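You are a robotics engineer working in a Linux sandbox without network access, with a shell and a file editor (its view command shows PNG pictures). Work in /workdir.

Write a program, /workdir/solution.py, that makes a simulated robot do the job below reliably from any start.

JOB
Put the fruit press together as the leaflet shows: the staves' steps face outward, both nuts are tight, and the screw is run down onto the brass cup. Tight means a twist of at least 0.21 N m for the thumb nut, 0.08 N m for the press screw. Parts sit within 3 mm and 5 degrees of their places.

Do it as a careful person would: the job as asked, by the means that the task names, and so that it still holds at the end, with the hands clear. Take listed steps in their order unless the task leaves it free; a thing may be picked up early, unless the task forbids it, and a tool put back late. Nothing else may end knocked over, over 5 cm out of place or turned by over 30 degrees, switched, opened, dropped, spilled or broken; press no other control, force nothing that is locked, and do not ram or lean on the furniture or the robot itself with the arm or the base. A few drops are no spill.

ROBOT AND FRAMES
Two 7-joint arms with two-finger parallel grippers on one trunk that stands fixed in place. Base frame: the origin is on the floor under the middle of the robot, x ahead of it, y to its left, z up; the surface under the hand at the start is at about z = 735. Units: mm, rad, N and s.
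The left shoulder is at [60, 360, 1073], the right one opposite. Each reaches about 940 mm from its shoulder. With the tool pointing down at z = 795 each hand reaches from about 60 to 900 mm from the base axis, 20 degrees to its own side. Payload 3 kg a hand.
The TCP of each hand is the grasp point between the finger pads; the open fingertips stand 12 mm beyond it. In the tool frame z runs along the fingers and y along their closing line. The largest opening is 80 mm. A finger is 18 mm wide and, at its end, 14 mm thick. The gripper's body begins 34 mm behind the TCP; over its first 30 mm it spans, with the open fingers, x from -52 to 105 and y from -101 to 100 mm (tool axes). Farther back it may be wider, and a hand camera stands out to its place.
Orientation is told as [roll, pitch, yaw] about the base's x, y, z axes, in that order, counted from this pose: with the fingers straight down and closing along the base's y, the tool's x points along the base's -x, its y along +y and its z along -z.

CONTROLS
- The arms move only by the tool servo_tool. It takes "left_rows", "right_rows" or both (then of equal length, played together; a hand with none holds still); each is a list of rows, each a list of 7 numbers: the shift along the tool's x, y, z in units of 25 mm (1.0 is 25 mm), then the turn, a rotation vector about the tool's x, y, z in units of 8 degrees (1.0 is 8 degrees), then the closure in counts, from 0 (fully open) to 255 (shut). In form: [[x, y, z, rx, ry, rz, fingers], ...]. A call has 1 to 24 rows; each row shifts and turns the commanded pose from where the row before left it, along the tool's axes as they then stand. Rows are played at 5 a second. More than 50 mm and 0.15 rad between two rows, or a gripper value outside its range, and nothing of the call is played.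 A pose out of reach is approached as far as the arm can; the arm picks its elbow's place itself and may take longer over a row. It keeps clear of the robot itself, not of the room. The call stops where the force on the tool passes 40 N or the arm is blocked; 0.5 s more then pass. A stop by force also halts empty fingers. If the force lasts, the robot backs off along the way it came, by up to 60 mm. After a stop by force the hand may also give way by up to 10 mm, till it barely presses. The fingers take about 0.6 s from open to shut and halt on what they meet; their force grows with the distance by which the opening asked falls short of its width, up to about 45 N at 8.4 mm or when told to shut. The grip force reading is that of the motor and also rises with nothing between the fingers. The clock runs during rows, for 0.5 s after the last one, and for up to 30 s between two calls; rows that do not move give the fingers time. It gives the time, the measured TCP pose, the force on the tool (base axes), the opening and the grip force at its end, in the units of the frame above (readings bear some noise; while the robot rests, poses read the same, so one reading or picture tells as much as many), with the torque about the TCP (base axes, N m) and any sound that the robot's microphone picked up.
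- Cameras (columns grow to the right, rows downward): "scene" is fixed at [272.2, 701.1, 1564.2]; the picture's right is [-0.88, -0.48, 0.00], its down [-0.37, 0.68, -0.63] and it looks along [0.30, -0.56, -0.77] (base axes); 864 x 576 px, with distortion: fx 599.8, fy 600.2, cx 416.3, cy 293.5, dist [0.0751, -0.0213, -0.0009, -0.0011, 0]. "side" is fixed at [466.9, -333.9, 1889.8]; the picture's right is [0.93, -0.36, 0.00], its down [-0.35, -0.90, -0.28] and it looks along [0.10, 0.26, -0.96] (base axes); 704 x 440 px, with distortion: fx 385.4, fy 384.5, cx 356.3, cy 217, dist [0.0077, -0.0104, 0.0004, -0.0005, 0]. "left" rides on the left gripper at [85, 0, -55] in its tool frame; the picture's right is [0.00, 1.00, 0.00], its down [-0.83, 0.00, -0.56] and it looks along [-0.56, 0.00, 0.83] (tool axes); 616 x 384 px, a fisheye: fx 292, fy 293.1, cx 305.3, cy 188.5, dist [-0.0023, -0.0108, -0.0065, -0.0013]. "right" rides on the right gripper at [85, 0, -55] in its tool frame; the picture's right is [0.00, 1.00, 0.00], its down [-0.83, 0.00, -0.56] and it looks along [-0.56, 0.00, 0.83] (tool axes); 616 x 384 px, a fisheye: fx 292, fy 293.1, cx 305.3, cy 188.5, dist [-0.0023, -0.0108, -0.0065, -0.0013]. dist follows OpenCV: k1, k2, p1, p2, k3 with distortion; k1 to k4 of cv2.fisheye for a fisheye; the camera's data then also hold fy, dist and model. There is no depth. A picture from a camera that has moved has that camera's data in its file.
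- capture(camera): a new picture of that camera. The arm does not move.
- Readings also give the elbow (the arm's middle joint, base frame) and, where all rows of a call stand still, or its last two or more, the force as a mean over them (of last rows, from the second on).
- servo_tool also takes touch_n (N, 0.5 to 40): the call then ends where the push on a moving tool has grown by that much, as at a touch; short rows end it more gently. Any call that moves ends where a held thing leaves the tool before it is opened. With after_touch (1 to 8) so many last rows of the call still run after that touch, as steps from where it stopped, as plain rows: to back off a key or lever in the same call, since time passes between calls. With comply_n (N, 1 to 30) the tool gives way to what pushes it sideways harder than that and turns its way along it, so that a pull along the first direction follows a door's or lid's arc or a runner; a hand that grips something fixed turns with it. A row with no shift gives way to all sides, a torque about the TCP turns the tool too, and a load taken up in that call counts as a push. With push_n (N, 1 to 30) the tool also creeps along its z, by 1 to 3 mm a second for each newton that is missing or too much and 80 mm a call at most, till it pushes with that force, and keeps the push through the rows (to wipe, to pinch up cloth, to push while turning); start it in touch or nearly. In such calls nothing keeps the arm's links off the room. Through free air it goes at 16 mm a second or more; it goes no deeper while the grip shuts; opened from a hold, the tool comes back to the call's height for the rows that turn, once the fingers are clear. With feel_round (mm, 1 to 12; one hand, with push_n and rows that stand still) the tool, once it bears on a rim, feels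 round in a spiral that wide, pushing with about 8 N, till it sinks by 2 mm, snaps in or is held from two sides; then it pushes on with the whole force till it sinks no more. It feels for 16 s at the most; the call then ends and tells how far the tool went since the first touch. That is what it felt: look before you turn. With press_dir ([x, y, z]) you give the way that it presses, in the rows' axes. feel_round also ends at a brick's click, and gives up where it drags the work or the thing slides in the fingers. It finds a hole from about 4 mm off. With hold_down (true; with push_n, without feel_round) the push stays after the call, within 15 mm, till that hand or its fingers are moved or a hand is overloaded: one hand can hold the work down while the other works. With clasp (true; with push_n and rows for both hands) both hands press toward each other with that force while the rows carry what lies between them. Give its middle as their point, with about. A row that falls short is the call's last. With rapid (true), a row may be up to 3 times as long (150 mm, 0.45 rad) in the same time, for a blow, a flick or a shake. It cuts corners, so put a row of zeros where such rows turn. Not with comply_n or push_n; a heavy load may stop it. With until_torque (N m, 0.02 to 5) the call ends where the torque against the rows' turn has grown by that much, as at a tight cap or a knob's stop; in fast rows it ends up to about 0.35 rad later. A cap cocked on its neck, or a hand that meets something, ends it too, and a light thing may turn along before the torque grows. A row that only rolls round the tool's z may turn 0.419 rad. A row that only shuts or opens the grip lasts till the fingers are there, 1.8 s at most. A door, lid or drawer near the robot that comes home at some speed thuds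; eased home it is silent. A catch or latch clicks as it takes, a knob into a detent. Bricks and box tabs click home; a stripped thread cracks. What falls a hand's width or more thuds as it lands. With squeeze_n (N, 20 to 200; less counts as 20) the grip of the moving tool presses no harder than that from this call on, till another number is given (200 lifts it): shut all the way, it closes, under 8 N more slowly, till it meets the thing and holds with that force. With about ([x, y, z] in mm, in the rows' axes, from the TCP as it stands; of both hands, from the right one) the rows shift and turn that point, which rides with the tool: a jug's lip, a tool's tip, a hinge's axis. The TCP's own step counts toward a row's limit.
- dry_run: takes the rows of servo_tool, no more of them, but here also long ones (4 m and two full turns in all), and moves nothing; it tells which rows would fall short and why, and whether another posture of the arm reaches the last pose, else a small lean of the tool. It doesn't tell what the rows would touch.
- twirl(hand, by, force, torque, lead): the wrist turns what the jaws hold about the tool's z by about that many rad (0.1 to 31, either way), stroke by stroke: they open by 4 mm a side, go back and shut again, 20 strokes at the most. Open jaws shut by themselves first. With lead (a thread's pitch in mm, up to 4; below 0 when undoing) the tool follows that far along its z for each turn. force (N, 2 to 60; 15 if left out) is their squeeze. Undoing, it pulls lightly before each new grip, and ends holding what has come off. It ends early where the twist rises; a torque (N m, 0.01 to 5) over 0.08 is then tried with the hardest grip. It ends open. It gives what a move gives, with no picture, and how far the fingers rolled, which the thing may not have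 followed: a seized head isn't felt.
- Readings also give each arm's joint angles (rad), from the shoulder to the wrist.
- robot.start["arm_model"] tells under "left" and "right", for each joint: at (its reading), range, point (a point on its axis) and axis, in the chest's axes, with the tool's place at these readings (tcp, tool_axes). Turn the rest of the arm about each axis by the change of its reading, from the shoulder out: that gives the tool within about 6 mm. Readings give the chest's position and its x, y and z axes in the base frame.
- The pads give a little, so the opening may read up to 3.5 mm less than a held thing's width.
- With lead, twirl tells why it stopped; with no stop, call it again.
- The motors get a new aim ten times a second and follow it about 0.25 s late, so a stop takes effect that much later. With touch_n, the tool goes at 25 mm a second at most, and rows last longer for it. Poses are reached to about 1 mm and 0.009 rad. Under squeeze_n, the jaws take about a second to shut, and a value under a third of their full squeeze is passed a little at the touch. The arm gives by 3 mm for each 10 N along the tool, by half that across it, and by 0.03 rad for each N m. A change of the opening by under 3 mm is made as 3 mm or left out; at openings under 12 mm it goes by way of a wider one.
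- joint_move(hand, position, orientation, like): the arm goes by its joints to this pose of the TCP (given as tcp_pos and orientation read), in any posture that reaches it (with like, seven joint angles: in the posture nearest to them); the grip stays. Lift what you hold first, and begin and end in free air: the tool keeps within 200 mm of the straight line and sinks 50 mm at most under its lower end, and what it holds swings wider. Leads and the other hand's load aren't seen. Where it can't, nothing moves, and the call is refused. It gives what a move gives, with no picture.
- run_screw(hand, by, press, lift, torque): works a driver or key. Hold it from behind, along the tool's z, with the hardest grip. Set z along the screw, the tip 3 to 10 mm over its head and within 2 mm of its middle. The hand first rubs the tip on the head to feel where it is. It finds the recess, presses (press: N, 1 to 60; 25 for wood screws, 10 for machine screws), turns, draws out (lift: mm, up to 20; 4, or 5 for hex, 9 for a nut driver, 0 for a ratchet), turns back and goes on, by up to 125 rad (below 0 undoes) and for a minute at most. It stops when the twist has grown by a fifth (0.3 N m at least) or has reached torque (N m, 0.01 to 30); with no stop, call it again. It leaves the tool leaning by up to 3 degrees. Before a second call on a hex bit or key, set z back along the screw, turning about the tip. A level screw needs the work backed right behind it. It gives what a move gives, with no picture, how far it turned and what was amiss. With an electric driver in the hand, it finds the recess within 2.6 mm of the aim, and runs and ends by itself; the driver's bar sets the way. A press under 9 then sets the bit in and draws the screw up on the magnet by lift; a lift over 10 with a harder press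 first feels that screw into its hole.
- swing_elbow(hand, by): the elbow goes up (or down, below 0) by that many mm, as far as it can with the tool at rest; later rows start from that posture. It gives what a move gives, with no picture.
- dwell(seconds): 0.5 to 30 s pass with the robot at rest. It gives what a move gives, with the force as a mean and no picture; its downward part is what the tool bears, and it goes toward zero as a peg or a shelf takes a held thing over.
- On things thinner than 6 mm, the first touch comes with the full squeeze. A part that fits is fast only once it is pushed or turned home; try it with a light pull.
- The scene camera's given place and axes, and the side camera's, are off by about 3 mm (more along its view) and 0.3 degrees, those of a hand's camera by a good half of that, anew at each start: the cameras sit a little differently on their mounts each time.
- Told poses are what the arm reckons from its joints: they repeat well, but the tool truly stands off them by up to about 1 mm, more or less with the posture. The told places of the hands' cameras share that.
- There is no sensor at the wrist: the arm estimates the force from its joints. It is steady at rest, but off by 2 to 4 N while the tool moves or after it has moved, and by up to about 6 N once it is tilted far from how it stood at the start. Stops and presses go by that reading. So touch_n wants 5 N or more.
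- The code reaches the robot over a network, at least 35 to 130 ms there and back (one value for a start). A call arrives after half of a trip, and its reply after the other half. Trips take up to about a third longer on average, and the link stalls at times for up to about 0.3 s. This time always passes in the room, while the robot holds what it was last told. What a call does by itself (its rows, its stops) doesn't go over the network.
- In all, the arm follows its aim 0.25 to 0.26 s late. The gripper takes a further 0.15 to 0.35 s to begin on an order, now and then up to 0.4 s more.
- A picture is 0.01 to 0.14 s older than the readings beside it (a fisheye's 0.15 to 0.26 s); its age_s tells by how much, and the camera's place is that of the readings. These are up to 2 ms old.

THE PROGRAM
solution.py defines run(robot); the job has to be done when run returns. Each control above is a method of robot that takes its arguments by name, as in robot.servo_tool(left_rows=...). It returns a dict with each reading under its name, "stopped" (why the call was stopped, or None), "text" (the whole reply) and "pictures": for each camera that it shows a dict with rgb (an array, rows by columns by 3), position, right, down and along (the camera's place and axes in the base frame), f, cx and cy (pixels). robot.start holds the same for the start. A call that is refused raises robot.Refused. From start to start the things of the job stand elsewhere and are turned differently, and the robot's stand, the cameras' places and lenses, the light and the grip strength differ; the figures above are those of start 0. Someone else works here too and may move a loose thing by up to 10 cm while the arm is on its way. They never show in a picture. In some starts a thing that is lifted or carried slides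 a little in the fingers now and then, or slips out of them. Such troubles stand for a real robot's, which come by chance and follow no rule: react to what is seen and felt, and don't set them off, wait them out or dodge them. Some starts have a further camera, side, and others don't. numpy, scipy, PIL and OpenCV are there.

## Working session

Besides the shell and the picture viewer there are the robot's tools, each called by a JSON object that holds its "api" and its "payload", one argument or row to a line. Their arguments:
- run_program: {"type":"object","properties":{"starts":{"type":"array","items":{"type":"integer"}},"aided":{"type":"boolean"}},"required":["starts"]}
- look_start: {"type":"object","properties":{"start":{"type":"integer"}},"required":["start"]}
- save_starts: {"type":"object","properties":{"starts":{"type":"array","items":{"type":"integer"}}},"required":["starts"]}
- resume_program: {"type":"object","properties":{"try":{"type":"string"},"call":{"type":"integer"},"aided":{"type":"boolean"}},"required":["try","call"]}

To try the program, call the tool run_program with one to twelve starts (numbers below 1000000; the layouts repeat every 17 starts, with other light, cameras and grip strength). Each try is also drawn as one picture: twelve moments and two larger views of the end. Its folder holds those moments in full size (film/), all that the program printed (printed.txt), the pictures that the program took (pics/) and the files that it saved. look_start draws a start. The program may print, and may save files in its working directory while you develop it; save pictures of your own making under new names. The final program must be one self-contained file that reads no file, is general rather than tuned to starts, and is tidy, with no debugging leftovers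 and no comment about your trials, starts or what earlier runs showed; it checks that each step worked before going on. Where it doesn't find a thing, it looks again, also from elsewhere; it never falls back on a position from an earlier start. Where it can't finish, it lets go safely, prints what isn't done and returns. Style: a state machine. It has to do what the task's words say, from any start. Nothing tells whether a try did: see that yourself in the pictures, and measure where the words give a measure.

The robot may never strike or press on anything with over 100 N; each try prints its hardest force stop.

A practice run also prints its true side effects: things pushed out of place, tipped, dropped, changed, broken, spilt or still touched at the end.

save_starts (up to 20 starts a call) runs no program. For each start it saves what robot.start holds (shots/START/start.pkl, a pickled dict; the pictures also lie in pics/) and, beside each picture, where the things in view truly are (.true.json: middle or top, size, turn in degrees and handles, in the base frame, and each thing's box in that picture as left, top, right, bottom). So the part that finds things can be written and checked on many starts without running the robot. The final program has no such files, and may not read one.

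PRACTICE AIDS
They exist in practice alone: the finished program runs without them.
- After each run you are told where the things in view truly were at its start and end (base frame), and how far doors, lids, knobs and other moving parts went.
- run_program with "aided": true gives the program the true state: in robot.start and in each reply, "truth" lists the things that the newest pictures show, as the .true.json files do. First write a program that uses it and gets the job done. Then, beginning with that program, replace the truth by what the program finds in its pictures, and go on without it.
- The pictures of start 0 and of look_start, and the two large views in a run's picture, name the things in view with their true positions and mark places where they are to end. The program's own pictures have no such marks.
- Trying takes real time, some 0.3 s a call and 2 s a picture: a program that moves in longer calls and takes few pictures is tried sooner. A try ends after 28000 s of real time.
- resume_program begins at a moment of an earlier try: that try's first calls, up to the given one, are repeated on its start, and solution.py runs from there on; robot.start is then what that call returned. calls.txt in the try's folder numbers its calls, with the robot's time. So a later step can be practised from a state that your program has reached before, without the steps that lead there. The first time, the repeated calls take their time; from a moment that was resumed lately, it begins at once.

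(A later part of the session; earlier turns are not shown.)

{"api": "run_program", "payload": {
  "starts": [0,1,2,7],
  "aided": true
}}

```text
start 0: the program ran to its end; ended at 1518 s after 523 calls; force stops 0; side effects: none; picture: runs/026_start0/film.png
truly, at the start (base frame, mm): press base middle [581.0, -112.0, 837.0], turned 177.0 degrees; stave middle [487.0, 129.0, 793.0], turned -93.0 degrees; stave middle [485.0, 78.0, 793.0], turned -93.0 degrees; stave middle [529.0, 127.0, 793.0], turned -93.0 degrees; stave middle [527.0, 76.0, 793.0], turned -93.0 degrees; stave middle [571.0, 125.0, 793.0], turned -93.0 degrees; stave middle [568.0, 74.0, 793.0], turned -93.0 degrees; stave middle [613.0, 123.0, 793.0], turned -93.0 degrees; stave middle [610.0, 72.0, 793.0], turned -93.0 degrees; stave middle [655.0, 121.0, 793.0], turned -93.0 degrees; stave middle [652.0, 69.0, 793.0], turned -93.0 degrees; wide hoop middle [578.0, 395.0, 743.0], turned 106.0 degrees; narrow hoop middle [853.0, 285.0, 743.0], turned 122.0 degrees; pressing plate middle [505.0, -325.0, 771.0], turned -95.0 degrees; thrust cup middle [610.0, -289.0, 743.0], turned -116.0 degrees; press beam middle [754.0, -402.0, 748.0], turned -72.0 degrees
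truly, at the end (base frame, mm): press base middle [581.0, -122.0, 837.0], turned -178.0 degrees; stave middle [487.0, -45.0, 742.0], turned -43.0 degrees; stave middle [528.0, -117.0, 830.0], turned -106.0 degrees; stave middle [616.0, -176.0, 830.0], turned 38.0 degrees; stave middle [589.0, 44.0, 768.0], turned -171.0 degrees; stave middle [550.0, -178.0, 830.0], turned -34.0 degrees; stave middle [583.0, -188.0, 830.0], turned 2.0 degrees; stave middle [662.0, -14.0, 785.0], turned 68.0 degrees; stave middle [547.0, -88.0, 830.0], turned -142.0 degrees; stave middle [567.0, 12.0, 742.0], turned -122.0 degrees; stave middle [580.0, -76.0, 830.0], turned -178.0 degrees; wide hoop middle [578.0, 395.0, 743.0], turned 106.0 degrees; narrow hoop middle [853.0, 285.0, 743.0], turned 122.0 degrees; pressing plate middle [505.0, -325.0, 771.0], turned -95.0 degrees; thrust cup middle [610.0, -289.0, 743.0], turned -116.0 degrees; press beam middle [754.0, -402.0, 748.0], turned -72.0 degrees
CARRY: the stave has slipped out of the fingers
Found the stave again
CARRY: the stave has slipped out of the fingers
The stave is not seen
The stave is not seen
Found the stave again
CARRY: the stave has slipped out of the fingers
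Found the stave again
REACH: the stave stands otherwise than planned
REACH: the stave stands otherwise than planned
REACH: the stave stands otherwise than planned
GRASP: the fingers did not close on the stave
REACH: the stave is not where it was
The stave is not seen
Found the stave again
REACH: the stave stands otherwise than planned
REACH: the stave stands otherwise than planned
GRASP: the fingers did not close on the stave
REACH: the stave stands otherwise than planned
CARRY: the stave has slipped out of the fingers
Found the stave again
REACH: the stave stands otherwise than planned
GRASP: the fingers did not get round the stave
REACH: the stave stands otherwise than planned
REACH: the stave is not where it was
The stave is not seen
Found the stave again
GRASP: the fingers did not get round the stave
CARRY: the stave has slipped out of the fingers
Found the stave again
TAKE_OVER: the stave is held otherwise than thought
TAKE_OVER: the stave is held otherwise than thought
TAKE_OVER: the stave is held otherwise than thought
OFFER: the other hand can't take the stave
INSERT: the stave did not go in
REACH: the stave is not where it was
Found the stave again
INSERT: the stave did not go in
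INSERT: the stave did not go in
INSERT: the stave did not go in
INSERT: the stave did not go in
Not done: stave, wide hoop, narrow hoop, plate, cup, beam, nut, screw
time 1517.8 cpu 764

start 1: the program ran to its end; ended at 723 s after 276 calls; force stops 0; side effects: none; picture: runs/026_start1/film.png
truly, at the start (base frame, mm): press base middle [623.0, -189.0, 837.0], turned -91.0 degrees; stave middle [506.0, 31.0, 793.0], turned -90.0 degrees; stave middle [506.0, -21.0, 793.0], turned -90.0 degrees; stave middle [548.0, 31.0, 793.0], turned -90.0 degrees; stave middle [548.0, -21.0, 793.0], turned -90.0 degrees; stave middle [590.0, 31.0, 793.0], turned -90.0 degrees; stave middle [590.0, -21.0, 793.0], turned -90.0 degrees; stave middle [632.0, 31.0, 793.0], turned -90.0 degrees; stave middle [632.0, -21.0, 793.0], turned -90.0 degrees; stave middle [674.0, 31.0, 793.0], turned -90.0 degrees; stave middle [674.0, -21.0, 793.0], turned -90.0 degrees; wide hoop middle [495.0, 165.0, 743.0], turned -50.0 degrees; narrow hoop middle [719.0, 208.0, 743.0], turned 122.0 degrees; pressing plate middle [668.0, -406.0, 771.0], turned -153.0 degrees; thrust cup middle [442.0, -542.0, 743.0], turned 97.0 degrees; press beam middle [892.0, -485.0, 748.0], turned -16.0 degrees
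truly, at the end (base frame, mm): press base middle [623.0, -189.0, 837.0], turned -91.0 degrees; stave middle [617.0, -136.0, 830.0], turned -163.0 degrees; stave middle [488.0, -5.0, 793.0], turned -111.0 degrees; stave middle [551.0, 29.0, 793.0], turned -111.0 degrees; stave middle [515.0, 36.0, 768.0], turned 176.0 degrees; stave middle [597.0, -104.0, 742.0], turned 77.0 degrees; stave middle [567.0, -34.0, 793.0], turned -111.0 degrees; stave middle [587.0, -221.0, 830.0], turned -56.0 degrees; stave middle [578.0, -188.0, 830.0], turned -92.0 degrees; stave middle [638.0, 102.0, 742.0], turned -137.0 degrees; stave middle [646.0, -59.0, 794.0], turned -110.0 degrees; wide hoop middle [495.0, 165.0, 743.0], turned -50.0 degrees; narrow hoop middle [719.0, 208.0, 743.0], turned 122.0 degrees; pressing plate middle [668.0, -406.0, 771.0], turned -153.0 degrees; thrust cup middle [442.0, -542.0, 743.0], turned 97.0 degrees; press beam middle [892.0, -485.0, 748.0], turned -16.0 degrees
CARRY: the stave has slipped out of the fingers
Found the stave again
CARRY: the stave has slipped out of the fingers
Found the stave again
REACH: the stave stands otherwise than planned
CARRY: the stave has slipped out of the fingers
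Found the stave again
OFFER: the other hand can't take the stave
INSERT: the stave did not go in
REACH: the stave is not where it was
Found the stave again
TAKE_OVER: the stave is held otherwise than thought
OFFER: the other hand can't take the stave
REACH: the stave stands otherwise than planned
TAKE_OVER: the stave is held otherwise than thought
OFFER: the other hand can't take the stave
REACH: the stave stands otherwise than planned
TAKE_OVER: the stave is held otherwise than thought
OFFER: the other hand can't take the stave
Not done: stave, wide hoop, narrow hoop, plate, cup, beam, nut, screw
time 722.5 cpu 273

start 2: the program ran to its end; ended at 721 s after 276 calls; force stops 0; side effects: none; picture: runs/026_start2/film.png
truly, at the start (base frame, mm): press base middle [664.0, -75.0, 837.0], turned -10.0 degrees; stave middle [502.0, 175.0, 793.0], turned -89.0 degrees; stave middle [503.0, 123.0, 793.0], turned -89.0 degrees; stave middle [544.0, 176.0, 793.0], turned -89.0 degrees; stave middle [545.0, 124.0, 793.0], turned -89.0 degrees; stave middle [586.0, 176.0, 793.0], turned -89.0 degrees; stave middle [587.0, 124.0, 793.0], turned -89.0 degrees; stave middle [628.0, 177.0, 793.0], turned -89.0 degrees; stave middle [629.0, 125.0, 793.0], turned -89.0 degrees; stave middle [670.0, 178.0, 793.0], turned -89.0 degrees; stave middle [671.0, 126.0, 793.0], turned -89.0 degrees; wide hoop middle [525.0, 331.0, 743.0], turned -39.0 degrees; narrow hoop middle [807.0, 207.0, 743.0], turned -64.0 degrees; pressing plate middle [462.0, -317.0, 771.0], turned -85.0 degrees; thrust cup middle [465.0, -179.0, 743.0], turned 159.0 degrees; press beam middle [698.0, -426.0, 748.0], turned -80.0 degrees
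truly, at the end (base frame, mm): press base middle [664.0, -75.0, 837.0], turned -10.0 degrees; stave middle [611.0, -73.0, 830.0], turned -81.0 degrees; stave middle [617.0, -39.0, 830.0], turned -118.0 degrees; stave middle [642.0, -16.0, 830.0], turned -154.0 degrees; stave middle [586.0, 18.0, 748.0], turned -12.0 degrees; stave middle [541.0, 70.0, 742.0], turned -107.0 degrees; stave middle [626.0, -104.0, 830.0], turned -46.0 degrees; stave middle [628.0, 177.0, 793.0], turned -89.0 degrees; stave middle [643.0, 7.0, 830.0], turned -148.0 degrees; stave middle [670.0, 178.0, 793.0], turned -89.0 degrees; stave middle [676.0, -10.0, 830.0], turned 169.0 degrees; wide hoop middle [525.0, 331.0, 743.0], turned -39.0 degrees; narrow hoop middle [807.0, 207.0, 743.0], turned -64.0 degrees; pressing plate middle [462.0, -317.0, 771.0], turned -85.0 degrees; thrust cup middle [465.0, -179.0, 743.0], turned 159.0 degrees; press beam middle [698.0, -426.0, 748.0], turned -80.0 degrees
CARRY: the stave has slipped out of the fingers
Found the stave again
CARRY: the stave has slipped out of the fingers
Found the stave again
REACH: the stave is not where it was
Found the stave again
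CARRY: the stave has slipped out of the fingers
Found the stave again
CARRY: the stave has slipped out of the fingers
The stave is not seen
Found the stave again
REACH: the stave stands otherwise than planned
GRASP: the fingers did not close on the stave
GRASP: the fingers did not get round the stave
REACH: the stave stands otherwise than planned
REACH: the stave stands otherwise than planned
GRASP: the fingers did not get round the stave
REACH: the stave stands otherwise than planned
REACH: the stave stands otherwise than planned
REACH: the stave stands otherwise than planned
REACH: the stave stands otherwise than planned
REACH: the stave stands otherwise than planned
Not done: stave, wide hoop, narrow hoop, plate, cup, beam, nut, screw
time 720.6 cpu 338

start 7: the program ran to its end; ended at 570 s after 252 calls; force stops 0; side effects: none; picture: runs/026_start7/film.png
truly, at the start (base frame, mm): press base middle [569.0, 60.0, 837.0], turned -88.0 degrees; stave middle [380.0, 321.0, 793.0], turned -105.0 degrees; stave middle [367.0, 270.0, 793.0], turned -105.0 degrees; stave middle [421.0, 310.0, 793.0], turned -105.0 degrees; stave middle [407.0, 260.0, 793.0], turned -105.0 degrees; stave middle [461.0, 299.0, 793.0], turned -105.0 degrees; stave middle [448.0, 249.0, 793.0], turned -105.0 degrees; stave middle [502.0, 288.0, 793.0], turned -105.0 degrees; stave middle [488.0, 238.0, 793.0], turned -105.0 degrees; stave middle [542.0, 277.0, 793.0], turned -105.0 degrees; stave middle [529.0, 227.0, 793.0], turned -105.0 degrees; wide hoop middle [430.0, 527.0, 743.0], turned -101.0 degrees; narrow hoop middle [719.0, 452.0, 743.0], turned -1.0 degrees; pressing plate middle [434.0, -147.0, 771.0], turned 159.0 degrees; thrust cup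 middle [581.0, -123.0, 743.0], turned -115.0 degrees; press beam middle [676.0, -212.0, 748.0], turned 81.0 degrees
truly, at the end (base frame, mm): press base middle [569.0, 60.0, 837.0], turned -88.0 degrees; stave middle [631.0, 193.0, 742.0], turned -26.0 degrees; stave middle [523.0, 58.0, 830.0], turned -88.0 degrees; stave middle [635.0, 61.0, 830.0], turned 91.0 degrees; stave middle [535.0, 26.0, 830.0], turned -53.0 degrees; stave middle [456.0, 302.0, 794.0], turned -105.0 degrees; stave middle [444.0, 250.0, 793.0], turned -105.0 degrees; stave middle [484.0, 306.0, 802.0], turned -110.0 degrees; stave middle [488.0, 238.0, 793.0], turned -105.0 degrees; stave middle [609.0, 220.0, 742.0], turned 149.0 degrees; stave middle [533.0, 92.0, 830.0], turned -124.0 degrees; wide hoop middle [430.0, 527.0, 743.0], turned -101.0 degrees; narrow hoop middle [719.0, 452.0, 743.0], turned -1.0 degrees; pressing plate middle [434.0, -147.0, 771.0], turned 159.0 degrees; thrust cup middle [581.0, -123.0, 743.0], turned -115.0 degrees; press beam middle [676.0, -212.0, 748.0], turned 81.0 degrees
CARRY: the stave has slipped out of the fingers
Found the stave again
CARRY: the stave has slipped out of the fingers
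Found the stave again
CARRY: the stave has slipped out of the fingers
Found the stave again
REACH: the stave stands otherwise than planned
REACH: the stave stands otherwise than planned
REACH: the stave stands otherwise than planned
REACH: the stave stands otherwise than planned
REACH: the stave stands otherwise than planned
REACH: the stave stands otherwise than planned
REACH: the stave stands otherwise than planned
REACH: the stave stands otherwise than planned
REACH: the stave stands otherwise than planned
REACH: the stave stands otherwise than planned
REACH: the stave stands otherwise than planned
GRASP: the fingers did not get round the stave
REACH: the stave stands otherwise than planned
REACH: the stave stands otherwise than planned
REACH: the stave stands otherwise than planned
REACH: the stave stands otherwise than planned
CARRY: the stave has slipped out of the fingers
Found the stave again
REACH: the stave stands otherwise than planned
GRASP: the fingers did not get round the stave
GRASP: the fingers did not get round the stave
REACH: the stave stands otherwise than planned
Not done: stave, wide hoop, narrow hoop, plate, cup, beam, nut, screw
time 570.0 cpu 215
```

```bash
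cd /workdir && cat > dev/lg.sh <<'EOF'
#!/bin/bash
# lg.sh RUN FROM TO : condensed log
awk -v a=$2 -v b=$3 '{ if (match($0,/#[0-9]+/)) n=substr($0,RSTART+1,RLENGTH-1)+0; if (n>=a && n<=b) print }' /workdir/runs/$1/log.txt | grep -E "${4:-@|!!!|=====|FORCED}" | sed -E 's/\(([0-9.]+), ([0-9]+)\)/\1:\2/g; s/0\.([0-9]+:)/.\1/g' | cut -c1-${5:-190}
EOF
chmod +x dev/lg.sh; dev/lg.sh 026_start7 0 999 "HUNT|identify|!!!|=====|FORCED" | head -60
```

```text
===== stave left grip [-3.0 0.0 95.5 90.0 0.0 0.0] () seat [-0 -56 45 -0 -0 -90]
===== stave left grip [-3.0 0.0 95.5 90.0 0.0 0.0] () seat [33 -45 45 0 0 -54]
  FORCED DROP stave 41
  !!! the stave has slipped out of the fingers
===== stave left grip [-3.0 -1.0 96.9 90.0 0.0 -10.0] () seat [33 -45 45 0 0 -54]
===== stave left grip [-3.0 0.0 95.5 -90.0 0.0 0.0] () seat [0 56 45 0 0 90]
  FORCED DROP stave 200
  !!! the stave has slipped out of the fingers
    @85 HUNT stave r0.79 [618.8 203.7 741.3] lean 91 [1.00 0.01 -0.01]
===== stave left grip [-3.0 -1.0 96.9 -90.0 0.0 10.0] () seat [0 56 45 0 0 90]
===== stave left grip [-3.0 1.0 96.9 -90.0 -0.0 -10.0] () seat [33 45 45 0 0 54]
  FORCED DROP stave 98
  !!! the stave has slipped out of the fingers
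    @121 HUNT stave r0.54 [311.1 65.0 786.6] lean 174 [-0.08 -0.06 -0.99]
===== stave left grip [-0.4 0.0 20.0 -0.0 0.0 -175.4] ('stave', 2, 0) seat [314 69 836 126 127 -9]
    @131 identify stave m0.64 [2.0 -1.6 98.8 0.4 -178.4 7.6] lean 3 [.25:88, .52:167, .44:135, .21:130, .37:149, .64:144, .5:150, .13:167]
  !!! the stave stands otherwise than planned
===== stave left grip [-3.0 -3.5 95.5 -90.0 0.0 0.0] () seat [33 45 45 0 0 54]
    @135 identify stave m0.42 [5.9 -1.0 1.5 -0.6 -0.7 -93.2] lean 1 [.25:137, .23:150, .36:167, .29:130, .22:136, .37:135, .42:144, .26:112]
  !!! the stave stands otherwise than planned
===== stave left grip [-3.0 4.5 96.9 90.0 -0.0 10.0] () seat [-53 -17 45 -0 -0 -162]
    @139 identify stave m0.66 [-3.7 0.3 98.8 179.6 4.2 -3.0] lean 178 [.36:128, .66:131, .46:108, .58:132, .27:117, .55:114, .46:139, .62:123]
  !!! the stave stands otherwise than planned
===== stave left grip [0.0 0.0 20.0 90.0 -0.0 179.7] ('stave', 3, 0) seat [309 57 834 0 178 0]
    @143 identify stave m0.64 [6.6 -7.0 104.0 -126.0 127.8 -0.7] lean 3 [.54:118, .45:156, .42:150, .59:167, .43:109, .45:167, .39:149, .64:145]
  !!! the stave stands otherwise than planned
===== stave left grip [-3.0 3.5 95.5 -90.0 0.0 0.0] () seat [33 45 45 0 0 54]
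    @147 identify stave m0.32 [1.8 -0.4 97.7 -130.0 -122.5 -3.6] lean 175 [.23:128, .25:115, .25:132, .32:112, .17:136, .22:105, .28:106, .29:115]
  !!! the stave stands otherwise than planned
===== stave left grip [0.5 0.0 5.0 0.0 0.0 174.8] ('stave', 6, 0) seat [301 48 827 179 -5 8]
    @151 identify stave m0.40 [4.8 0.5 3.3 0.9 2.5 -2.6] lean 172 [.4:108, .24:130, .23:107, .25:135, .29:112, .24:106, .26:108, .21:137]
  !!! the stave stands otherwise than planned
===== stave right grip [0.7 -0.0 20.0 0.0 0.0 172.3] ('stave', 2, 0) seat [306 47 824 -179 0 -12]
    @158 identify stave m0.45 [4.7 5.8 3.9 -0.5 -4.2 -0.9] lean 176 [.45:109, .19:145, .25:107, .18:137, .31:113, .24:109, .24:106, .17:167]
  !!! the stave stands otherwise than planned
===== stave right grip [-0.0 0.0 20.0 90.0 -0.0 179.7] ('stave', 3, 0) seat [311 41 821 180 1 6]
    @162 identify stave m0.61 [-2.9 0.6 1.4 1.6 5.2 -179.5] lean 176 [.5:135, .42:167, .33:130, .5:167, .61:150, .53:172, .33:149, .46:146]
  !!! the stave stands otherwise than planned
===== stave right grip [-0.0 0.3 5.0 -90.0 -0.0 -176.9] ('stave', 7, 0) seat [309 41 820 -0 177 5]
    @166 identify stave m0.46 [0.0 -0.4 101.3 -179.8 -0.9 -1.6] lean 5 [.47:150, .46:171, .38:126, .47:120, .39:135, .14:171, .37:130, .46:167]
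  !!! the stave stands otherwise than planned
===== stave right grip [-3.0 0.0 95.5 -90.0 0.0 0.0] () seat [-33 -45 45 -0 -0 -126]
===== stave right grip [-3.0 -4.5 96.9 -90.0 0.0 10.0] () seat [53 -17 45 0 0 -18]
    @185 identify stave m0.61 [0.2 -0.7 98.0 -179.8 -1.0 -0.1] lean 176 [.52:172, .61:133, .48:162, .56:130, .38:166, .5:126, .45:138, .53:149]
  !!! the stave stands otherwise than planned
===== stave right grip [-0.3 0.0 5.0 180.0 -0.0 176.6] ('stave', 6, 0) seat [307 42 816 -0 177 4]
    @189 identify stave m0.44 [-1.9 -4.9 -0.7 1.0 4.8 -178.8] lean 176 [.31:115, .17:146, .29:111, .17:137, .44:110, .18:144, .28:109, .2:125]
  !!! the stave stands otherwise than planned
===== stave right grip [0.4 0.0 20.0 -0.0 -0.0 176.0] ('stave', 2, -18) seat [309 37 817 179 -2 6]
    @193 identify stave m0.51 [1.0 -3.2 0.6 -0.2 -0.6 -1.0] lean 176 [.51:150, .29:167, .29:135, .23:167, .35:149, .47:146, .3:144, .28:169]
  !!! the fingers did not get round the stave
===== stave right grip [-0.0 -0.0 20.0 90.0 -0.0 -179.9] ('stave', 3, 18) seat [314 43 818 -180 -0 1]
    @200 identify stave m0.54 [-7.6 -1.8 98.3 -123.2 123.9 -8.1] lean 8 [.14:135, .17:167, .38:123, .5:167, .42:150, .34:152, .43:149, .54:146]
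  !!! the stave stands otherwise than planned
===== stave right grip [-3.0 0.0 95.5 90.0 0.0 0.0] () seat [-33 45 45 0 0 126]
    @204 identify stave m0.41 [-4.3 -0.3 0.3 -1.9 0.8 89.9] lean 6 [.26:137, .29:106, .41:106, .39:114, .27:136, .32:104, .29:132, .27:89]
  !!! the stave stands otherwise than planned
===== stave right grip [-3.0 -2.1 97.9 -90.0 -0.0 20.0] () seat [53 -17 45 0 0 -18]
    @208 identify stave m0.40 [5.4 -1.5 100.4 127.0 -126.0 -6.4] lean 177 [.26:78, .39:71, .31:121, .4:96, .1:132, .42:56, .31:112, .4:111]
  !!! the stave stands otherwise than planned
```

```bash
cd /workdir/dev && python3 ev.py 026_start7 121:1 131 135 139 143 147 && python3 - <<'EOF'
import cv2
a=cv2.imread('/workdir/out/a.png'); cv2.imwrite('/workdir/out/a.png',cv2.resize(a,None,fx=.7,fy=.7,interpolation=cv2.INTER_AREA))
EOF
```

```text
(no output)
```

View /workdir/out/a.png

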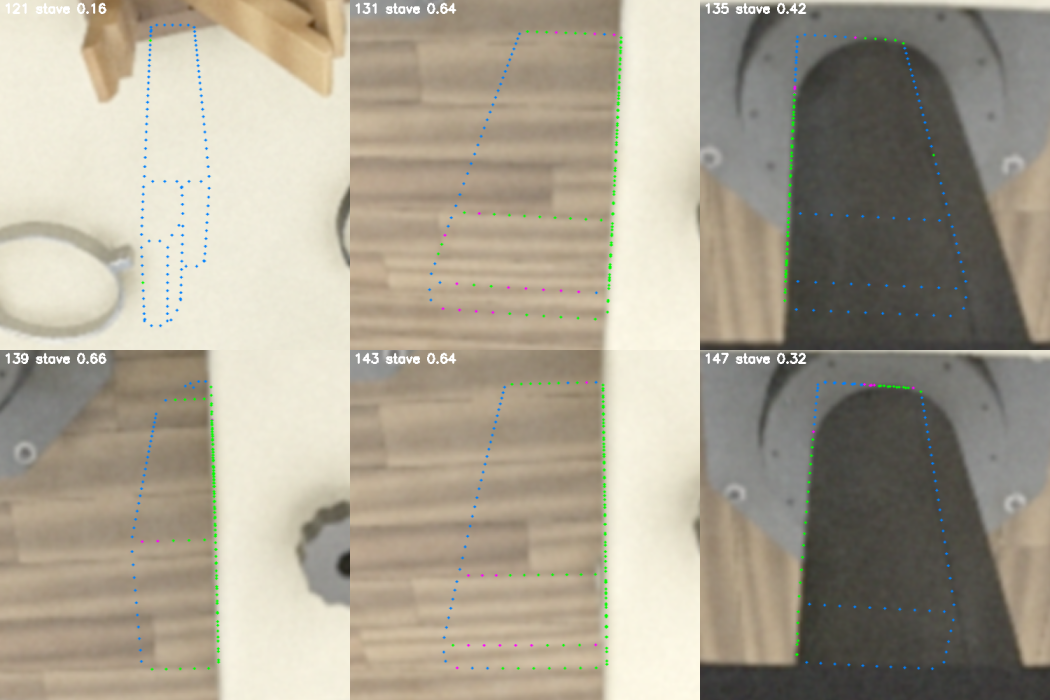

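```bash
cd /workdir && dev/lg.sh 026_start1 60 999 "HUNT|identify|!!!|=====|FORCED|held|rack" 170 | head -75
```

```text
    @67 stave(held) m0.71 [-0.6 -0.1 0.4 -0.8 0.2 -0.5] -> [-0.6 -0.1 0.4 -0.8 0.2 -0.5]
===== stave left grip [-3.0 4.5 96.9 90.0 -0.0 10.0] () seat [-53 -17 45 -0 -0 -162]
  FORCED DROP stave 104
  !!! the stave has slipped out of the fingers
    @90 rack m0.77 [-0.5 0.2 0.0 0.0 0.0 -0.1] -> [589.9 5.4 735.0 -0.1]
    @84 HUNT stave r0.71 [637.2 102.8 740.9] lean 90 [-1.00 0.01 0.01]
===== stave left grip [-9.8 -0.0 53.0 0.0 -0.0 -101.7] ('stave', 4, 18) seat [671 66 741 -99 44 100]
    @92 identify stave m0.51 [1.5 1.5 101.5 -179.2 -10.9 -3.0] lean 92 [.48:144, .51:142, .2:149, .34:161, .34:149, .43:167, .23:127, .15:157]
  !!! the stave stands otherwise than planned
===== stave left grip [-3.0 2.1 97.9 90.0 0.0 20.0] () seat [-53 -17 45 -0 -0 -162]
    @105 stave(held) m0.71 [-0.5 -0.0 -0.0 -0.4 0.1 -0.2] -> [-0.5 -0.0 -0.0 -0.4 0.1 -0.2]
===== stave right grip [-3.0 0.0 95.5 -90.0 0.0 0.0] () seat [-33 -45 45 -0 -0 -126]
  FORCED DROP stave 54
  !!! the stave has slipped out of the fingers
    @130 rack m0.81 [0.7 -1.0 0.0 0.0 0.0 0.1] -> [590.6 4.4 735.0 0.0]
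    @124 HUNT stave r0.55 [542.1 1.8 795.7] lean 36 [-0.14 0.58 0.80]
===== stave right grip [0.0 2.9 82.1 -90.0 0.0 -35.7] ('stave', 11, -34) seat [550 -27 755 14 -54 -168]
    @132 identify stave m0.60 [0.2 -0.2 -0.5 0.5 -0.4 0.1] lean 37 [.6:147, .51:130, .33:95, .35:90, .44:130, .52:125, .37:92, .41:102]
    @141 stave(held) m0.76 [3.9 0.0 -0.9 1.0 -0.2 -0.8] -> [3.9 0.0 -0.9 1.0 -0.2 -0.8]
  !!! the other hand can't take the stave
    @146 stave(held) m0.78 [0.3 0.0 -0.2 -0.1 -0.4 -0.0] -> [4.2 0.1 -1.1 0.9 -0.6 -0.8]
  !!! the stave did not go in
    @155 stave(held) m0.76 [-0.0 0.1 -0.0 -0.1 0.0 0.0] -> [4.2 0.1 -1.1 0.9 -0.5 -0.8]
===== stave right grip [0.0 3.4 81.6 -90.0 0.0 -43.6] ('stave', 11, -18) seat [526 -21 754 2 43 145]
    @163 identify stave m0.18 [-1.4 -0.5 97.6 180.0 1.2 -0.4] lean 148 [.17:41, .18:33, .14:80, .2:50, .18:54, .16:38, .18:60, .19:46]
  !!! the stave is not where it was
    @172 rack m0.15 [0.0 0.0 0.0 0.0 0.0 0.0] -> [590.6 4.4 735.0 0.0]
    @172 rack m0.15 [0.0 0.0 0.0 0.0 0.0 0.0] -> [590.6 4.4 735.0 0.0]
    @166 HUNT stave r0.65 [518.7 34.8 765.7] lean 90 [-1.00 0.04 -0.00]
===== stave right grip [-9.1 -0.0 5.7 -180.0 0.0 115.2] ('stave', 6, 0) seat [522 85 766 73 66 -70]
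    @174 identify stave m0.72 [0.1 -0.8 0.4 0.0 -0.5 -2.6] lean 90 [.72:94, .7:94, .34:94, .26:88, .63:102, .62:104, .32:82, .29:95]
    @182 stave(held) m0.66 [-0.5 -0.2 -0.5 -0.0 1.0 0.3] -> [-0.5 -0.2 -0.5 -0.0 1.0 0.3]
    @188 identify stave m0.77 [-0.1 0.2 99.4 179.7 -0.9 -1.7] lean 122 [.43:127, .77:85, .32:129, .4:84, .46:125, .72:92, .39:108, .39:104]
  !!! the stave is held otherwise than thought
    @196 stave(held) m0.68 [-0.9 -0.3 1.8 0.3 1.2 0.3] -> [-0.9 -0.3 1.8 0.3 1.2 0.3]
  !!! the other hand can't take the stave
    @201 stave(held) m0.65 [-0.2 0.0 0.1 0.2 0.3 0.1] -> [-1.1 -0.3 1.9 0.5 1.5 0.4]
===== stave right grip [-9.1 -0.0 82.2 0.0 -0.0 -65.0] ('stave', 10, 0) seat [515 -15 767 -66 71 67]
    @207 identify stave m0.79 [1.2 0.9 100.3 180.0 -0.2 -0.3] lean 90 [.78:96, .79:94, .33:92, .35:88, .7:103, .71:102, .29:88, .34:88]
  !!! the stave stands otherwise than planned
===== stave right grip [-9.1 -0.0 5.8 -180.0 0.0 114.8] ('stave', 6, 0) seat [520 85 766 72 68 -72]
    @211 identify stave m0.74 [0.1 0.2 -0.2 0.1 -0.1 0.7] lean 90 [.74:94, .72:96, .35:93, .27:98, .61:102, .57:105, .35:92, .32:95]
    @219 stave(held) m0.67 [-1.0 -0.3 0.5 -0.1 0.6 0.3] -> [-1.0 -0.3 0.5 -0.1 0.6 0.3]
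    @225 identify stave m0.75 [-0.0 -0.4 99.3 179.6 -1.5 -1.8] lean 122 [.4:126, .75:86, .34:134, .41:91, .47:125, .67:93, .38:105, .37:102]
  !!! the stave is held otherwise than thought
    @233 stave(held) m0.67 [-1.0 -0.3 1.7 0.1 1.1 0.3] -> [-1.0 -0.3 1.7 0.1 1.1 0.3]
  !!! the other hand can't take the stave
    @238 stave(held) m0.67 [-0.2 -0.1 0.1 0.1 0.2 0.1] -> [-1.2 -0.4 1.8 0.1 1.3 0.4]
===== stave right grip [-9.1 -0.0 72.2 0.0 0.0 -65.1] ('stave', 8, 18) seat [514 -14 767 -66 72 67]
    @244 identify stave m0.77 [0.6 1.0 100.5 179.8 0.8 -0.3] lean 90 [.75:106, .77:119, .45:102, .41:89, .71:128, .64:156, .37:97, .37:88]
  !!! the stave stands otherwise than planned
===== stave right grip [-9.1 0.0 5.8 -180.0 0.0 114.7] ('stave', 6, 0) seat [519 86 766 71 68 -73]
    @248 identify stave m0.76 [0.7 0.1 -0.1 -0.1 -0.4 1.1] lean 89 [.76:94, .74:95, .34:93, .35:98, .62:101, .6:103, .34:91, .3:97]
    @256 stave(held) m0.65 [-0.2 -0.2 0.7 -0.4 0.7 0.8] -> [-0.2 -0.2 0.7 -0.4 0.7 0.8]
    @262 identify stave m0.73 [0.8 -1.0 99.6 179.9 -1.7 -2.4] lean 121 [.39:129, .73:126, .36:165, .4:87, .48:148, .66:127, .4:144, .38:96]
  !!! the stave is held otherwise than thought
    @270 stave(held) m0.63 [-0.7 -0.5 1.5 0.5 1.5 -0.1] -> [-0.7 -0.5 1.5 0.5 1.5 -0.1]
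  !!! the other hand can't take the stave
```

```bash
cd /workdir && ls && wc -l src/* dev/src_022/* && cat build.sh && ls dev && ls -d tries/* 2>/dev/null | tail -20
```

```text
build.sh
dev
log.txt
out
pics
runs
shots
solution.py
src
start0
   250 src/1_geometry.py
   106 src/2_shapes.py
   210 src/3_vision.py
   270 src/4_survey.py
   321 src/5_arms.py
   196 src/6_plans.py
   620 src/7_machine.py
   223 dev/src_022/1_geometry.py
   105 dev/src_022/2_shapes.py
   209 dev/src_022/3_vision.py
   131 dev/src_022/4_survey.py
   284 dev/src_022/5_arms.py
   137 dev/src_022/6_plans.py
   491 dev/src_022/7_machine.py
  3553 total
#!/bin/bash
cd /workdir && cat src/[0-9]_*.py > dev/sol.py && if [ -n "$1" ]; then cat dev/sol.py $2 > solution.py; fi
a0.txt
a1.txt
b1.py
c1.py
c2.py
c3.py
c4.py
c5.py
c6.py
cal.pkl
cal0.pkl
cam.py
d1.py
data.py
dbg.py
dv.py
e1.py
e2.py
e3.py
e4.py
e5.py
e6.py
e7.py
e8.py
ev.py
f1.py
f2.py
f3.py
f4.py
f5.py
fit.py
fit2.py
fitdim.py
found.pkl
found0.pkl
found1.pkl
h0.txt
h1.txt
hunt_all.py
hunted0.pkl
hunted1.pkl
ik.py
k1.py
k2.py
k3.py
l1.py
leaf.py
lg.sh
list.py
m0r.npy
mont.py
mot.py
n1.py
o1.py
only_staves.py
only_top.py
p1.py
p2.py
p3.py
p4.py
p5.py
p6.py
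resume.py
s1.py
sc.py
sol.py
src_020
src_022
src_pre_rescue
sub.py
t.py
t1.py
t2.py
t_drop.py
t_meet.py
t_scatter.py
tt.py
tt2.py
tt3.py
tt4.py
tt5.py
view.py
```

```bash
cd /workdir && cat src/1_geometry.py src/2_shapes.py
```

```text
"""Put the fruit press together.

The hand cameras survey the table and are calibrated on the press base. A state
machine then fetches the parts in the leaflet's order, measures each one before
the grasp and again in the fingers, sets it in its place by touch and checks
it. Last it tightens the nuts and runs the screw down onto the cup.

Lengths are in mm, angles in degrees, poses are 4 x 4 matrices.
"""
import itertools
import math
from collections import Counter
from dataclasses import dataclass, field, replace
from enum import Enum, auto

import cv2
import numpy as np
from scipy.optimize import linear_sum_assignment
from scipy.spatial.transform import Rotation

TABLE = 735.0
UP = np.array([0.0, 0.0, 1.0])
FINGERS_DOWN = np.diag([-1.0, 1.0, -1.0, 1.0])
inv = np.linalg.inv
norm = np.linalg.norm


# ---------------------------------------------------------------- geometry

def frame(x=0.0, y=0.0, z=0.0, yaw=0.0, pitch=0.0, roll=0.0):
    pose = np.eye(4)
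    pose[:3, :3] = Rotation.from_euler("ZYX", [yaw, pitch, roll], degrees=True).as_matrix()
    pose[:3, 3] = x, y, z
    return pose


def hand_frame(x=0.0, y=0.0, z=0.0, yaw=0.0, tilt=0.0):
    """Tool pose with the fingers down; a positive tilt lifts the camera."""
    return frame(x, y, z, yaw, tilt) @ FINGERS_DOWN


def twist(six):
    """Pose of a shift and a rotation vector."""
    pose = np.eye(4)
    pose[:3, :3] = cv2.Rodrigues(np.radians(np.asarray(six[3:], float)))[0]
    pose[:3, 3] = six[:3]
    return pose


def untwist(pose):
    return np.r_[pose[:3, 3], np.degrees(Rotation.from_matrix(pose[:3, :3]).as_rotvec())]


def apply(pose, points):
    return points @ pose[:3, :3].T + pose[:3, 3]


def apply_all(poses, points):
    return points @ poses[:, :3, :3].swapaxes(1, 2) + poses[:, None, :3, 3]


def shifted(pose, by):
    pose = pose.copy()
    pose[:3, 3] += by
    return pose


def at_height(pose, z):
    return shifted(pose, (z - pose[2, 3]) * UP)


def heading(pose):
    """The turn about the vertical that is left once the lean is taken out."""
    return math.degrees(math.atan2(pose[1, 0] - pose[0, 1], pose[0, 0] + pose[1, 1]))


def lean(pose):
    """The angle between the pose's z and the vertical."""
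    return math.degrees(math.acos(np.clip(pose[2, 2], -1, 1)))


def wrap(angle, period=360.0):
    return (angle + period / 2) % period - period / 2


def apart(a, b):
    """Level distance between two poses."""
    return norm(a[:2, 3] - b[:2, 3])


def differ(a, b, shift, turn):
    change = untwist(inv(a) @ b)
    return norm(change[:3]) > shift or norm(change[3:]) > turn


@dataclass
class Solid:
    """A box, or a rod along its own z that may have a bore."""
    pose: np.ndarray
    half: np.ndarray
    colour: str = ""
    round: bool = False
    bore: float = 0.0
    sharp: bool = True      # whether its edges are used for measuring

    def moved(self, pose):
        return Solid(pose @ self.pose, self.half, self.colour, self.round, self.bore, self.sharp)

    def distance(self, points):
        """Signed distance of the points from the surface."""
        p = np.abs((points - self.pose[:3, 3]) @ self.pose[:3, :3])
        if self.round:
            r = np.hypot(p[..., 0], p[..., 1])
            a = b = np.maximum(r - self.half[0], self.bore - r if self.bore else -np.inf)
            b = np.minimum(b, 0)
        else:
            a, b = p[..., 0] - self.half[0], p[..., 1] - self.half[1]
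        c = p[..., 2] - self.half[2]
        outside = np.sqrt(sum(np.maximum(v, 0) ** 2 for v in (a, b, c)))
        return outside + np.minimum(np.maximum(np.maximum(a, b), c), 0)

    def hides(self, points, eye, grow):
        """Whether the solid, grown by so much, lies between each point and the eye."""
        start = (points - self.pose[:3, 3]) @ self.pose[:3, :3]
        ray = (eye - points) @ self.pose[:3, :3]
        length = norm(ray, axis=1)
        ray = ray / length[:, None] + 1e-9
        half = self.half + grow
        a, b = (-half - start) / ray, (half - start) / ray
        enter = np.maximum(np.minimum(a, b).max(axis=1), 0)
        leave = np.minimum(np.maximum(a, b).min(axis=1), length)
        if not self.round:
            return leave - enter > 0.3
        level = (ray[:, :2] ** 2).sum(axis=1)
        nearest = -(start[:, :2] * ray[:, :2]).sum(axis=1) / level
        miss = ((start[:, :2] + nearest[:, None] * ray[:, :2]) ** 2).sum(axis=1)

        def chord(radius):
            span = np.sqrt(np.maximum(max(radius, 0) ** 2 - miss, 0) / level)
            return np.maximum(np.minimum(leave, nearest + span)
                              - np.maximum(enter, nearest - span), 0)

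        return chord(half[0]) - (chord(self.bore - grow) if self.bore else 0) > 0.3

    def edges(self, eye):
        """Samples of the rims, corners and outline, as seen from the eye."""
        x, y, z = self.half
        if self.round:
            rims = [circle(r, h) for r in (x, self.bore) if r for h in (-z, z)]
            ex, ey, _ = apply(inv(self.pose), eye)
            if math.hypot(ex, ey) > x:
                spread = math.acos(x / math.hypot(ex, ey))
                for angle in math.atan2(ey, ex) + np.array([-spread, spread]):
                    foot = x * math.cos(angle), x * math.sin(angle)
                    rims.append(line((*foot, -z), (*foot, z)))
            return move_edges(self.pose, np.vstack(rims))
        corners = list(itertools.product((-x, x), (-y, y), (-z, z)))
        return move_edges(self.pose, np.vstack([
            line(a, b) for a, b in itertools.combinations(corners, 2)
            if np.count_nonzero(np.subtract(a, b)) == 1]))


def box(x, y, z, colour="", at=np.eye(4), sharp=True):
    """A box between the pairs of bounds; a single number stands for a centred size."""
    bounds = np.array([(-v / 2, v / 2) if np.isscalar(v) else v for v in (x, y, z)], float)
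    return Solid(at @ frame(*bounds.mean(axis=1)), np.ptp(bounds, axis=1) / 2, colour, sharp=sharp)


def rod(radius, z, colour="", at=np.eye(4), bore=0.0, sharp=True):
    half = np.array([radius, radius, abs(z[1] - z[0]) / 2])
    return Solid(at @ frame(z=(z[0] + z[1]) / 2), half, colour, True, bore, sharp)


def surface(solids, pitch):
    """Points all over the solids, about so far apart."""
    points = []
    for solid in solids:
        axes = (np.linspace(-h, h, math.ceil(2 * h / pitch) + 1) for h in solid.half)
        grid = np.stack(np.meshgrid(*axes), axis=-1).reshape(-1, 3)
        grid = grid[(np.abs(grid) > solid.half - 1e-6).any(axis=1)]
        if solid.round:
            radius = norm(grid[:, :2], axis=1, keepdims=True) + 1e-9
            grid[:, :2] *= np.clip(radius, solid.bore, solid.half[0]) / radius
        points.append(apply(solid.pose, grid))
    return np.vstack(points)


# An edge sample is a point, a direction and a sign: +1 where the picture is
# brighter on the edge's left, -1 on its right, 0 where that is not known.

def line(a, b, sign=0, pitch=2.5):
    a, b = np.array(a, float), np.array(b, float)
    length = norm(b - a)
    count = int(np.clip(length / pitch, 2, 24))
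    trim = min(0.3, 1.8 / length)
    along = np.linspace(trim, 1 - trim, count)[:, None]
    return np.hstack([a + along * (b - a), np.tile([*(b - a) / length, sign], (count, 1))])


def outline(corners, sign=0, pitch=2.5):
    return np.vstack([line(a, b, sign, pitch) for a, b in zip(corners, corners[1:])])


def circle(radius, z, sign=0):
    angle = np.linspace(0, 2 * math.pi, int(np.clip(radius * 2.5, 16, 72)), endpoint=False)
    c, s, one = np.cos(angle), np.sin(angle), np.ones_like(angle)
    return np.stack([radius * c, radius * s, z * one, -s, c, 0 * one, sign * one], axis=1)


def move_edges(pose, edges):
    return np.hstack([apply(pose, edges[:, :3]), edges[:, 3:6] @ pose[:3, :3].T, edges[:, 6:]])


@dataclass
class Shape:
    """Solids and further edges, about an origin under the middle."""
    solids: list
    marks: np.ndarray = field(default_factory=lambda: np.zeros((0, 7)))
    period: float = 360.0       # the turn that leaves it alike; 0 for a round thing
    alone: bool = False         # whether bare table is to be seen all round it

    @property
    def middle(self):
        corners = surface(self.solids, 100)
        return (corners.min(axis=0) + corners.max(axis=0)) / 2

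    def moved(self, pose):
        return Shape([solid.moved(pose) for solid in self.solids], move_edges(pose, self.marks))


@dataclass(eq=False)
class Thing:
    """A shape at a pose: in the base frame, or in the tool's while it is held."""
    name: str
    shape: Shape
    pose: np.ndarray
    held: bool = False
    strayed: bool = False       # whether it may have fallen, and so may lie any way up

    def solids(self):
        return [solid.moved(self.pose) for solid in self.shape.solids]

    def level_off(self):
        """Take it to stand squarely on the table if it nearly does."""
        if self.name.endswith("hoop") and lean(self.pose) > 90:
            self.pose = self.pose @ frame(z=2 * self.shape.middle[2], roll=180)
        if lean(self.pose) < 6 and abs(self.pose[2, 3] - TABLE) < 4:
            self.pose = frame(*self.pose[:2, 3], TABLE, heading(self.pose))


# ---------------------------------------------------------------- the things

POST = 98.0             # from the base's axis, along its x; the spout points along its -y
RING = 56.0             # the pockets' distance from the axis
FLOOR = 63.0            # heights above the table: the basket's floor
SHOULDER = 172.0        # and the posts' shoulders
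POCKETS = [frame(yaw=18 + 36 * k) @ frame(x=RING, z=45) for k in range(10)]
SLOTS = [frame(42 * i, 26 * j, 8) for i in range(-2, 3) for j in (-1, 1)]
LEVEL_X = frame(pitch=90)


def base_shape():
    solids = [rod(117.7, (45, 60.9), "red", bore=113.7, sharp=False),
              rod(116, (25, 45), "red", sharp=False),
              rod(70, (45, FLOOR), "red", sharp=False),
              box(36, (-138, -116), (38, 55), "red", sharp=False)]
    for x in (-POST, POST):
        solids += [rod(7.2, (45, SHOULDER), at=frame(x)), rod(3.9, (SHOULDER, 204), at=frame(x))]
    mouth = outline([(7.3 * a, 13.3 * b, FLOOR - 45)
                     for a, b in ((-1, -1), (1, -1), (1, 1), (-1, 1), (-1, -1))], -1, 4)
    marks = [move_edges(pocket, mouth) for pocket in POCKETS]
    return Shape(solids, np.vstack([*marks, circle(117.7, 60.9), circle(113.7, 60.9)]))


def leaflet_shape():
    board = frame(pitch=30)
    drawings = [rod(radius, (-0.5, 0), "print", board @ frame(0, y, z) @ LEVEL_X, sharp=False)
                for y, z, radius in ((-125, 52, 31), (26, 50, 27), (151, 215, 20))]
    return Shape([box((0, 5), 420, (8, 307), at=board),
                  box((0, 165), 420, (0, 5), sharp=False),
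                  box((50, 130), 280, (0, 85), sharp=False), *drawings])


def stave_shape():
    """The step faces +x; the tongue is chamfered on that side."""
    profile = [(-7, 82), (-7, 100), (-2, 100), (1, 94), (1, 82)]
    marks = [outline([(x, y, z) for x, z in profile]) for y in (-12.9, 12.9)]
    marks += [line((x, -13, z), (x, 13, z)) for x, z in profile[1:]]
    return Shape([box(13.8, 25.8, (0, 82), "wood"),
                  box((-7, 1), 25.8, (82, 94), "wood", sharp=False),
                  box((-7, -2), 25.8, (94, 100), "wood", sharp=False)], np.vstack(marks))


def hoop_shape(radius, colour):
    lugs = [box((radius, radius + 16), 9.8, (0, 16.3), colour, frame(yaw=a)) for a in (0, 180)]
    return Shape([rod(radius, (0, 16.3), colour, bore=radius - 2.4), *lugs], period=180, alone=True)


def beam_shape():
    holes = [move_edges(frame(x), circle(4.7, 18, -1)) for x in (-POST, POST)]
    return Shape([box(227.4, 29.7, (0, 18), "red"), rod(13.45, (18, 26.1), "brass", bore=7.9)],
                 np.vstack(holes), period=180, alone=True)


def nut_shape():
    """A head with twelve ribs on a narrow collar."""
    angle = np.radians(np.arange(0, 360, 5))
    rim = (14.8 + 0.55 * np.cos(12 * angle))[:, None] * np.c_[np.cos(angle), np.sin(angle)]
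    along = np.roll(rim, -1, axis=0) - np.roll(rim, 1, axis=0)
    along /= norm(along, axis=1)[:, None]
    rims = [np.c_[rim, np.full(len(rim), z), along, np.zeros((len(rim), 2))] for z in (5, 16.9)]
    return Shape([rod(14.5, (5, 16.9), "dark", sharp=False), rod(8, (0, 5), sharp=False)],
                 np.vstack([*rims, circle(4.6, 16.9, -1), circle(4.6, 0)]), period=30, alone=True)


def screw_shape():
    bar = frame(z=109) @ LEVEL_X
    return Shape([rod(5.6, (0, 99.3), "steel"), rod(11.7, (99.3, 117.8), "steel"),
                  rod(4.2, (-27, 27), at=bar), rod(7.5, (27, 44), "dark", bar),
                  rod(7.5, (-44, -27), "dark", bar)], period=180)


SHAPES = {
    "base": base_shape(),
    "leaflet": leaflet_shape(),
    "rack": Shape([box(208, 103, (0, 25), "brown")], period=180),
    "block": Shape([box(85, 85, (0, 50), "wood")], period=90),
    "stave": stave_shape(),
    "wide hoop": hoop_shape(68.3, "dark"),
    "narrow hoop": hoop_shape(62.2, "steel"),
    "plate": Shape([rod(46.3, (0, 10.5), "wood"), rod(13.9, (10.5, 70), "wood")], period=0,
                   alone=True),
    "cup": Shape([rod(17.8, (0, 17), "brass")], circle(14.4, 0), period=0, alone=True),
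    "beam": beam_shape(),
    "nut": nut_shape(),
    "screw": screw_shape(),
}
FULL_RACK = Shape(SHAPES["rack"].solids + [box(13.8, 25.8, (17, 82), "wood", slot) for slot in SLOTS]
                  + [box(13.8, 25.8, (82, 100), "wood", slot, sharp=False) for slot in SLOTS],
                  period=180)


def finger_shape(opening):
    """The fingers in the tool frame, with the edges of their dark pads."""
    solids, marks = [], []
    for side in (1, -1):
        inner, front, back = (side * (opening / 2 + d) for d in (0, 9.35, 8.0))
        solids += [box(18, sorted((inner, inner + side * 14)), (-6, 9.5), sharp=False),
                   box(20, sorted((back, inner + side * 25)), (-36, -4), sharp=False)]
        marks += [outline([(8.84, inner + side, 9.3), (8.84, front, 9.3), (8.84, front, -6)],
                          side, 1.3),
                  outline([(8.84, back, -6), (-7.9, back, -6), (-7.9, inner + side, -6)],
                          side, 1.3)]
    return Shape(solids, np.vstack(marks))
```

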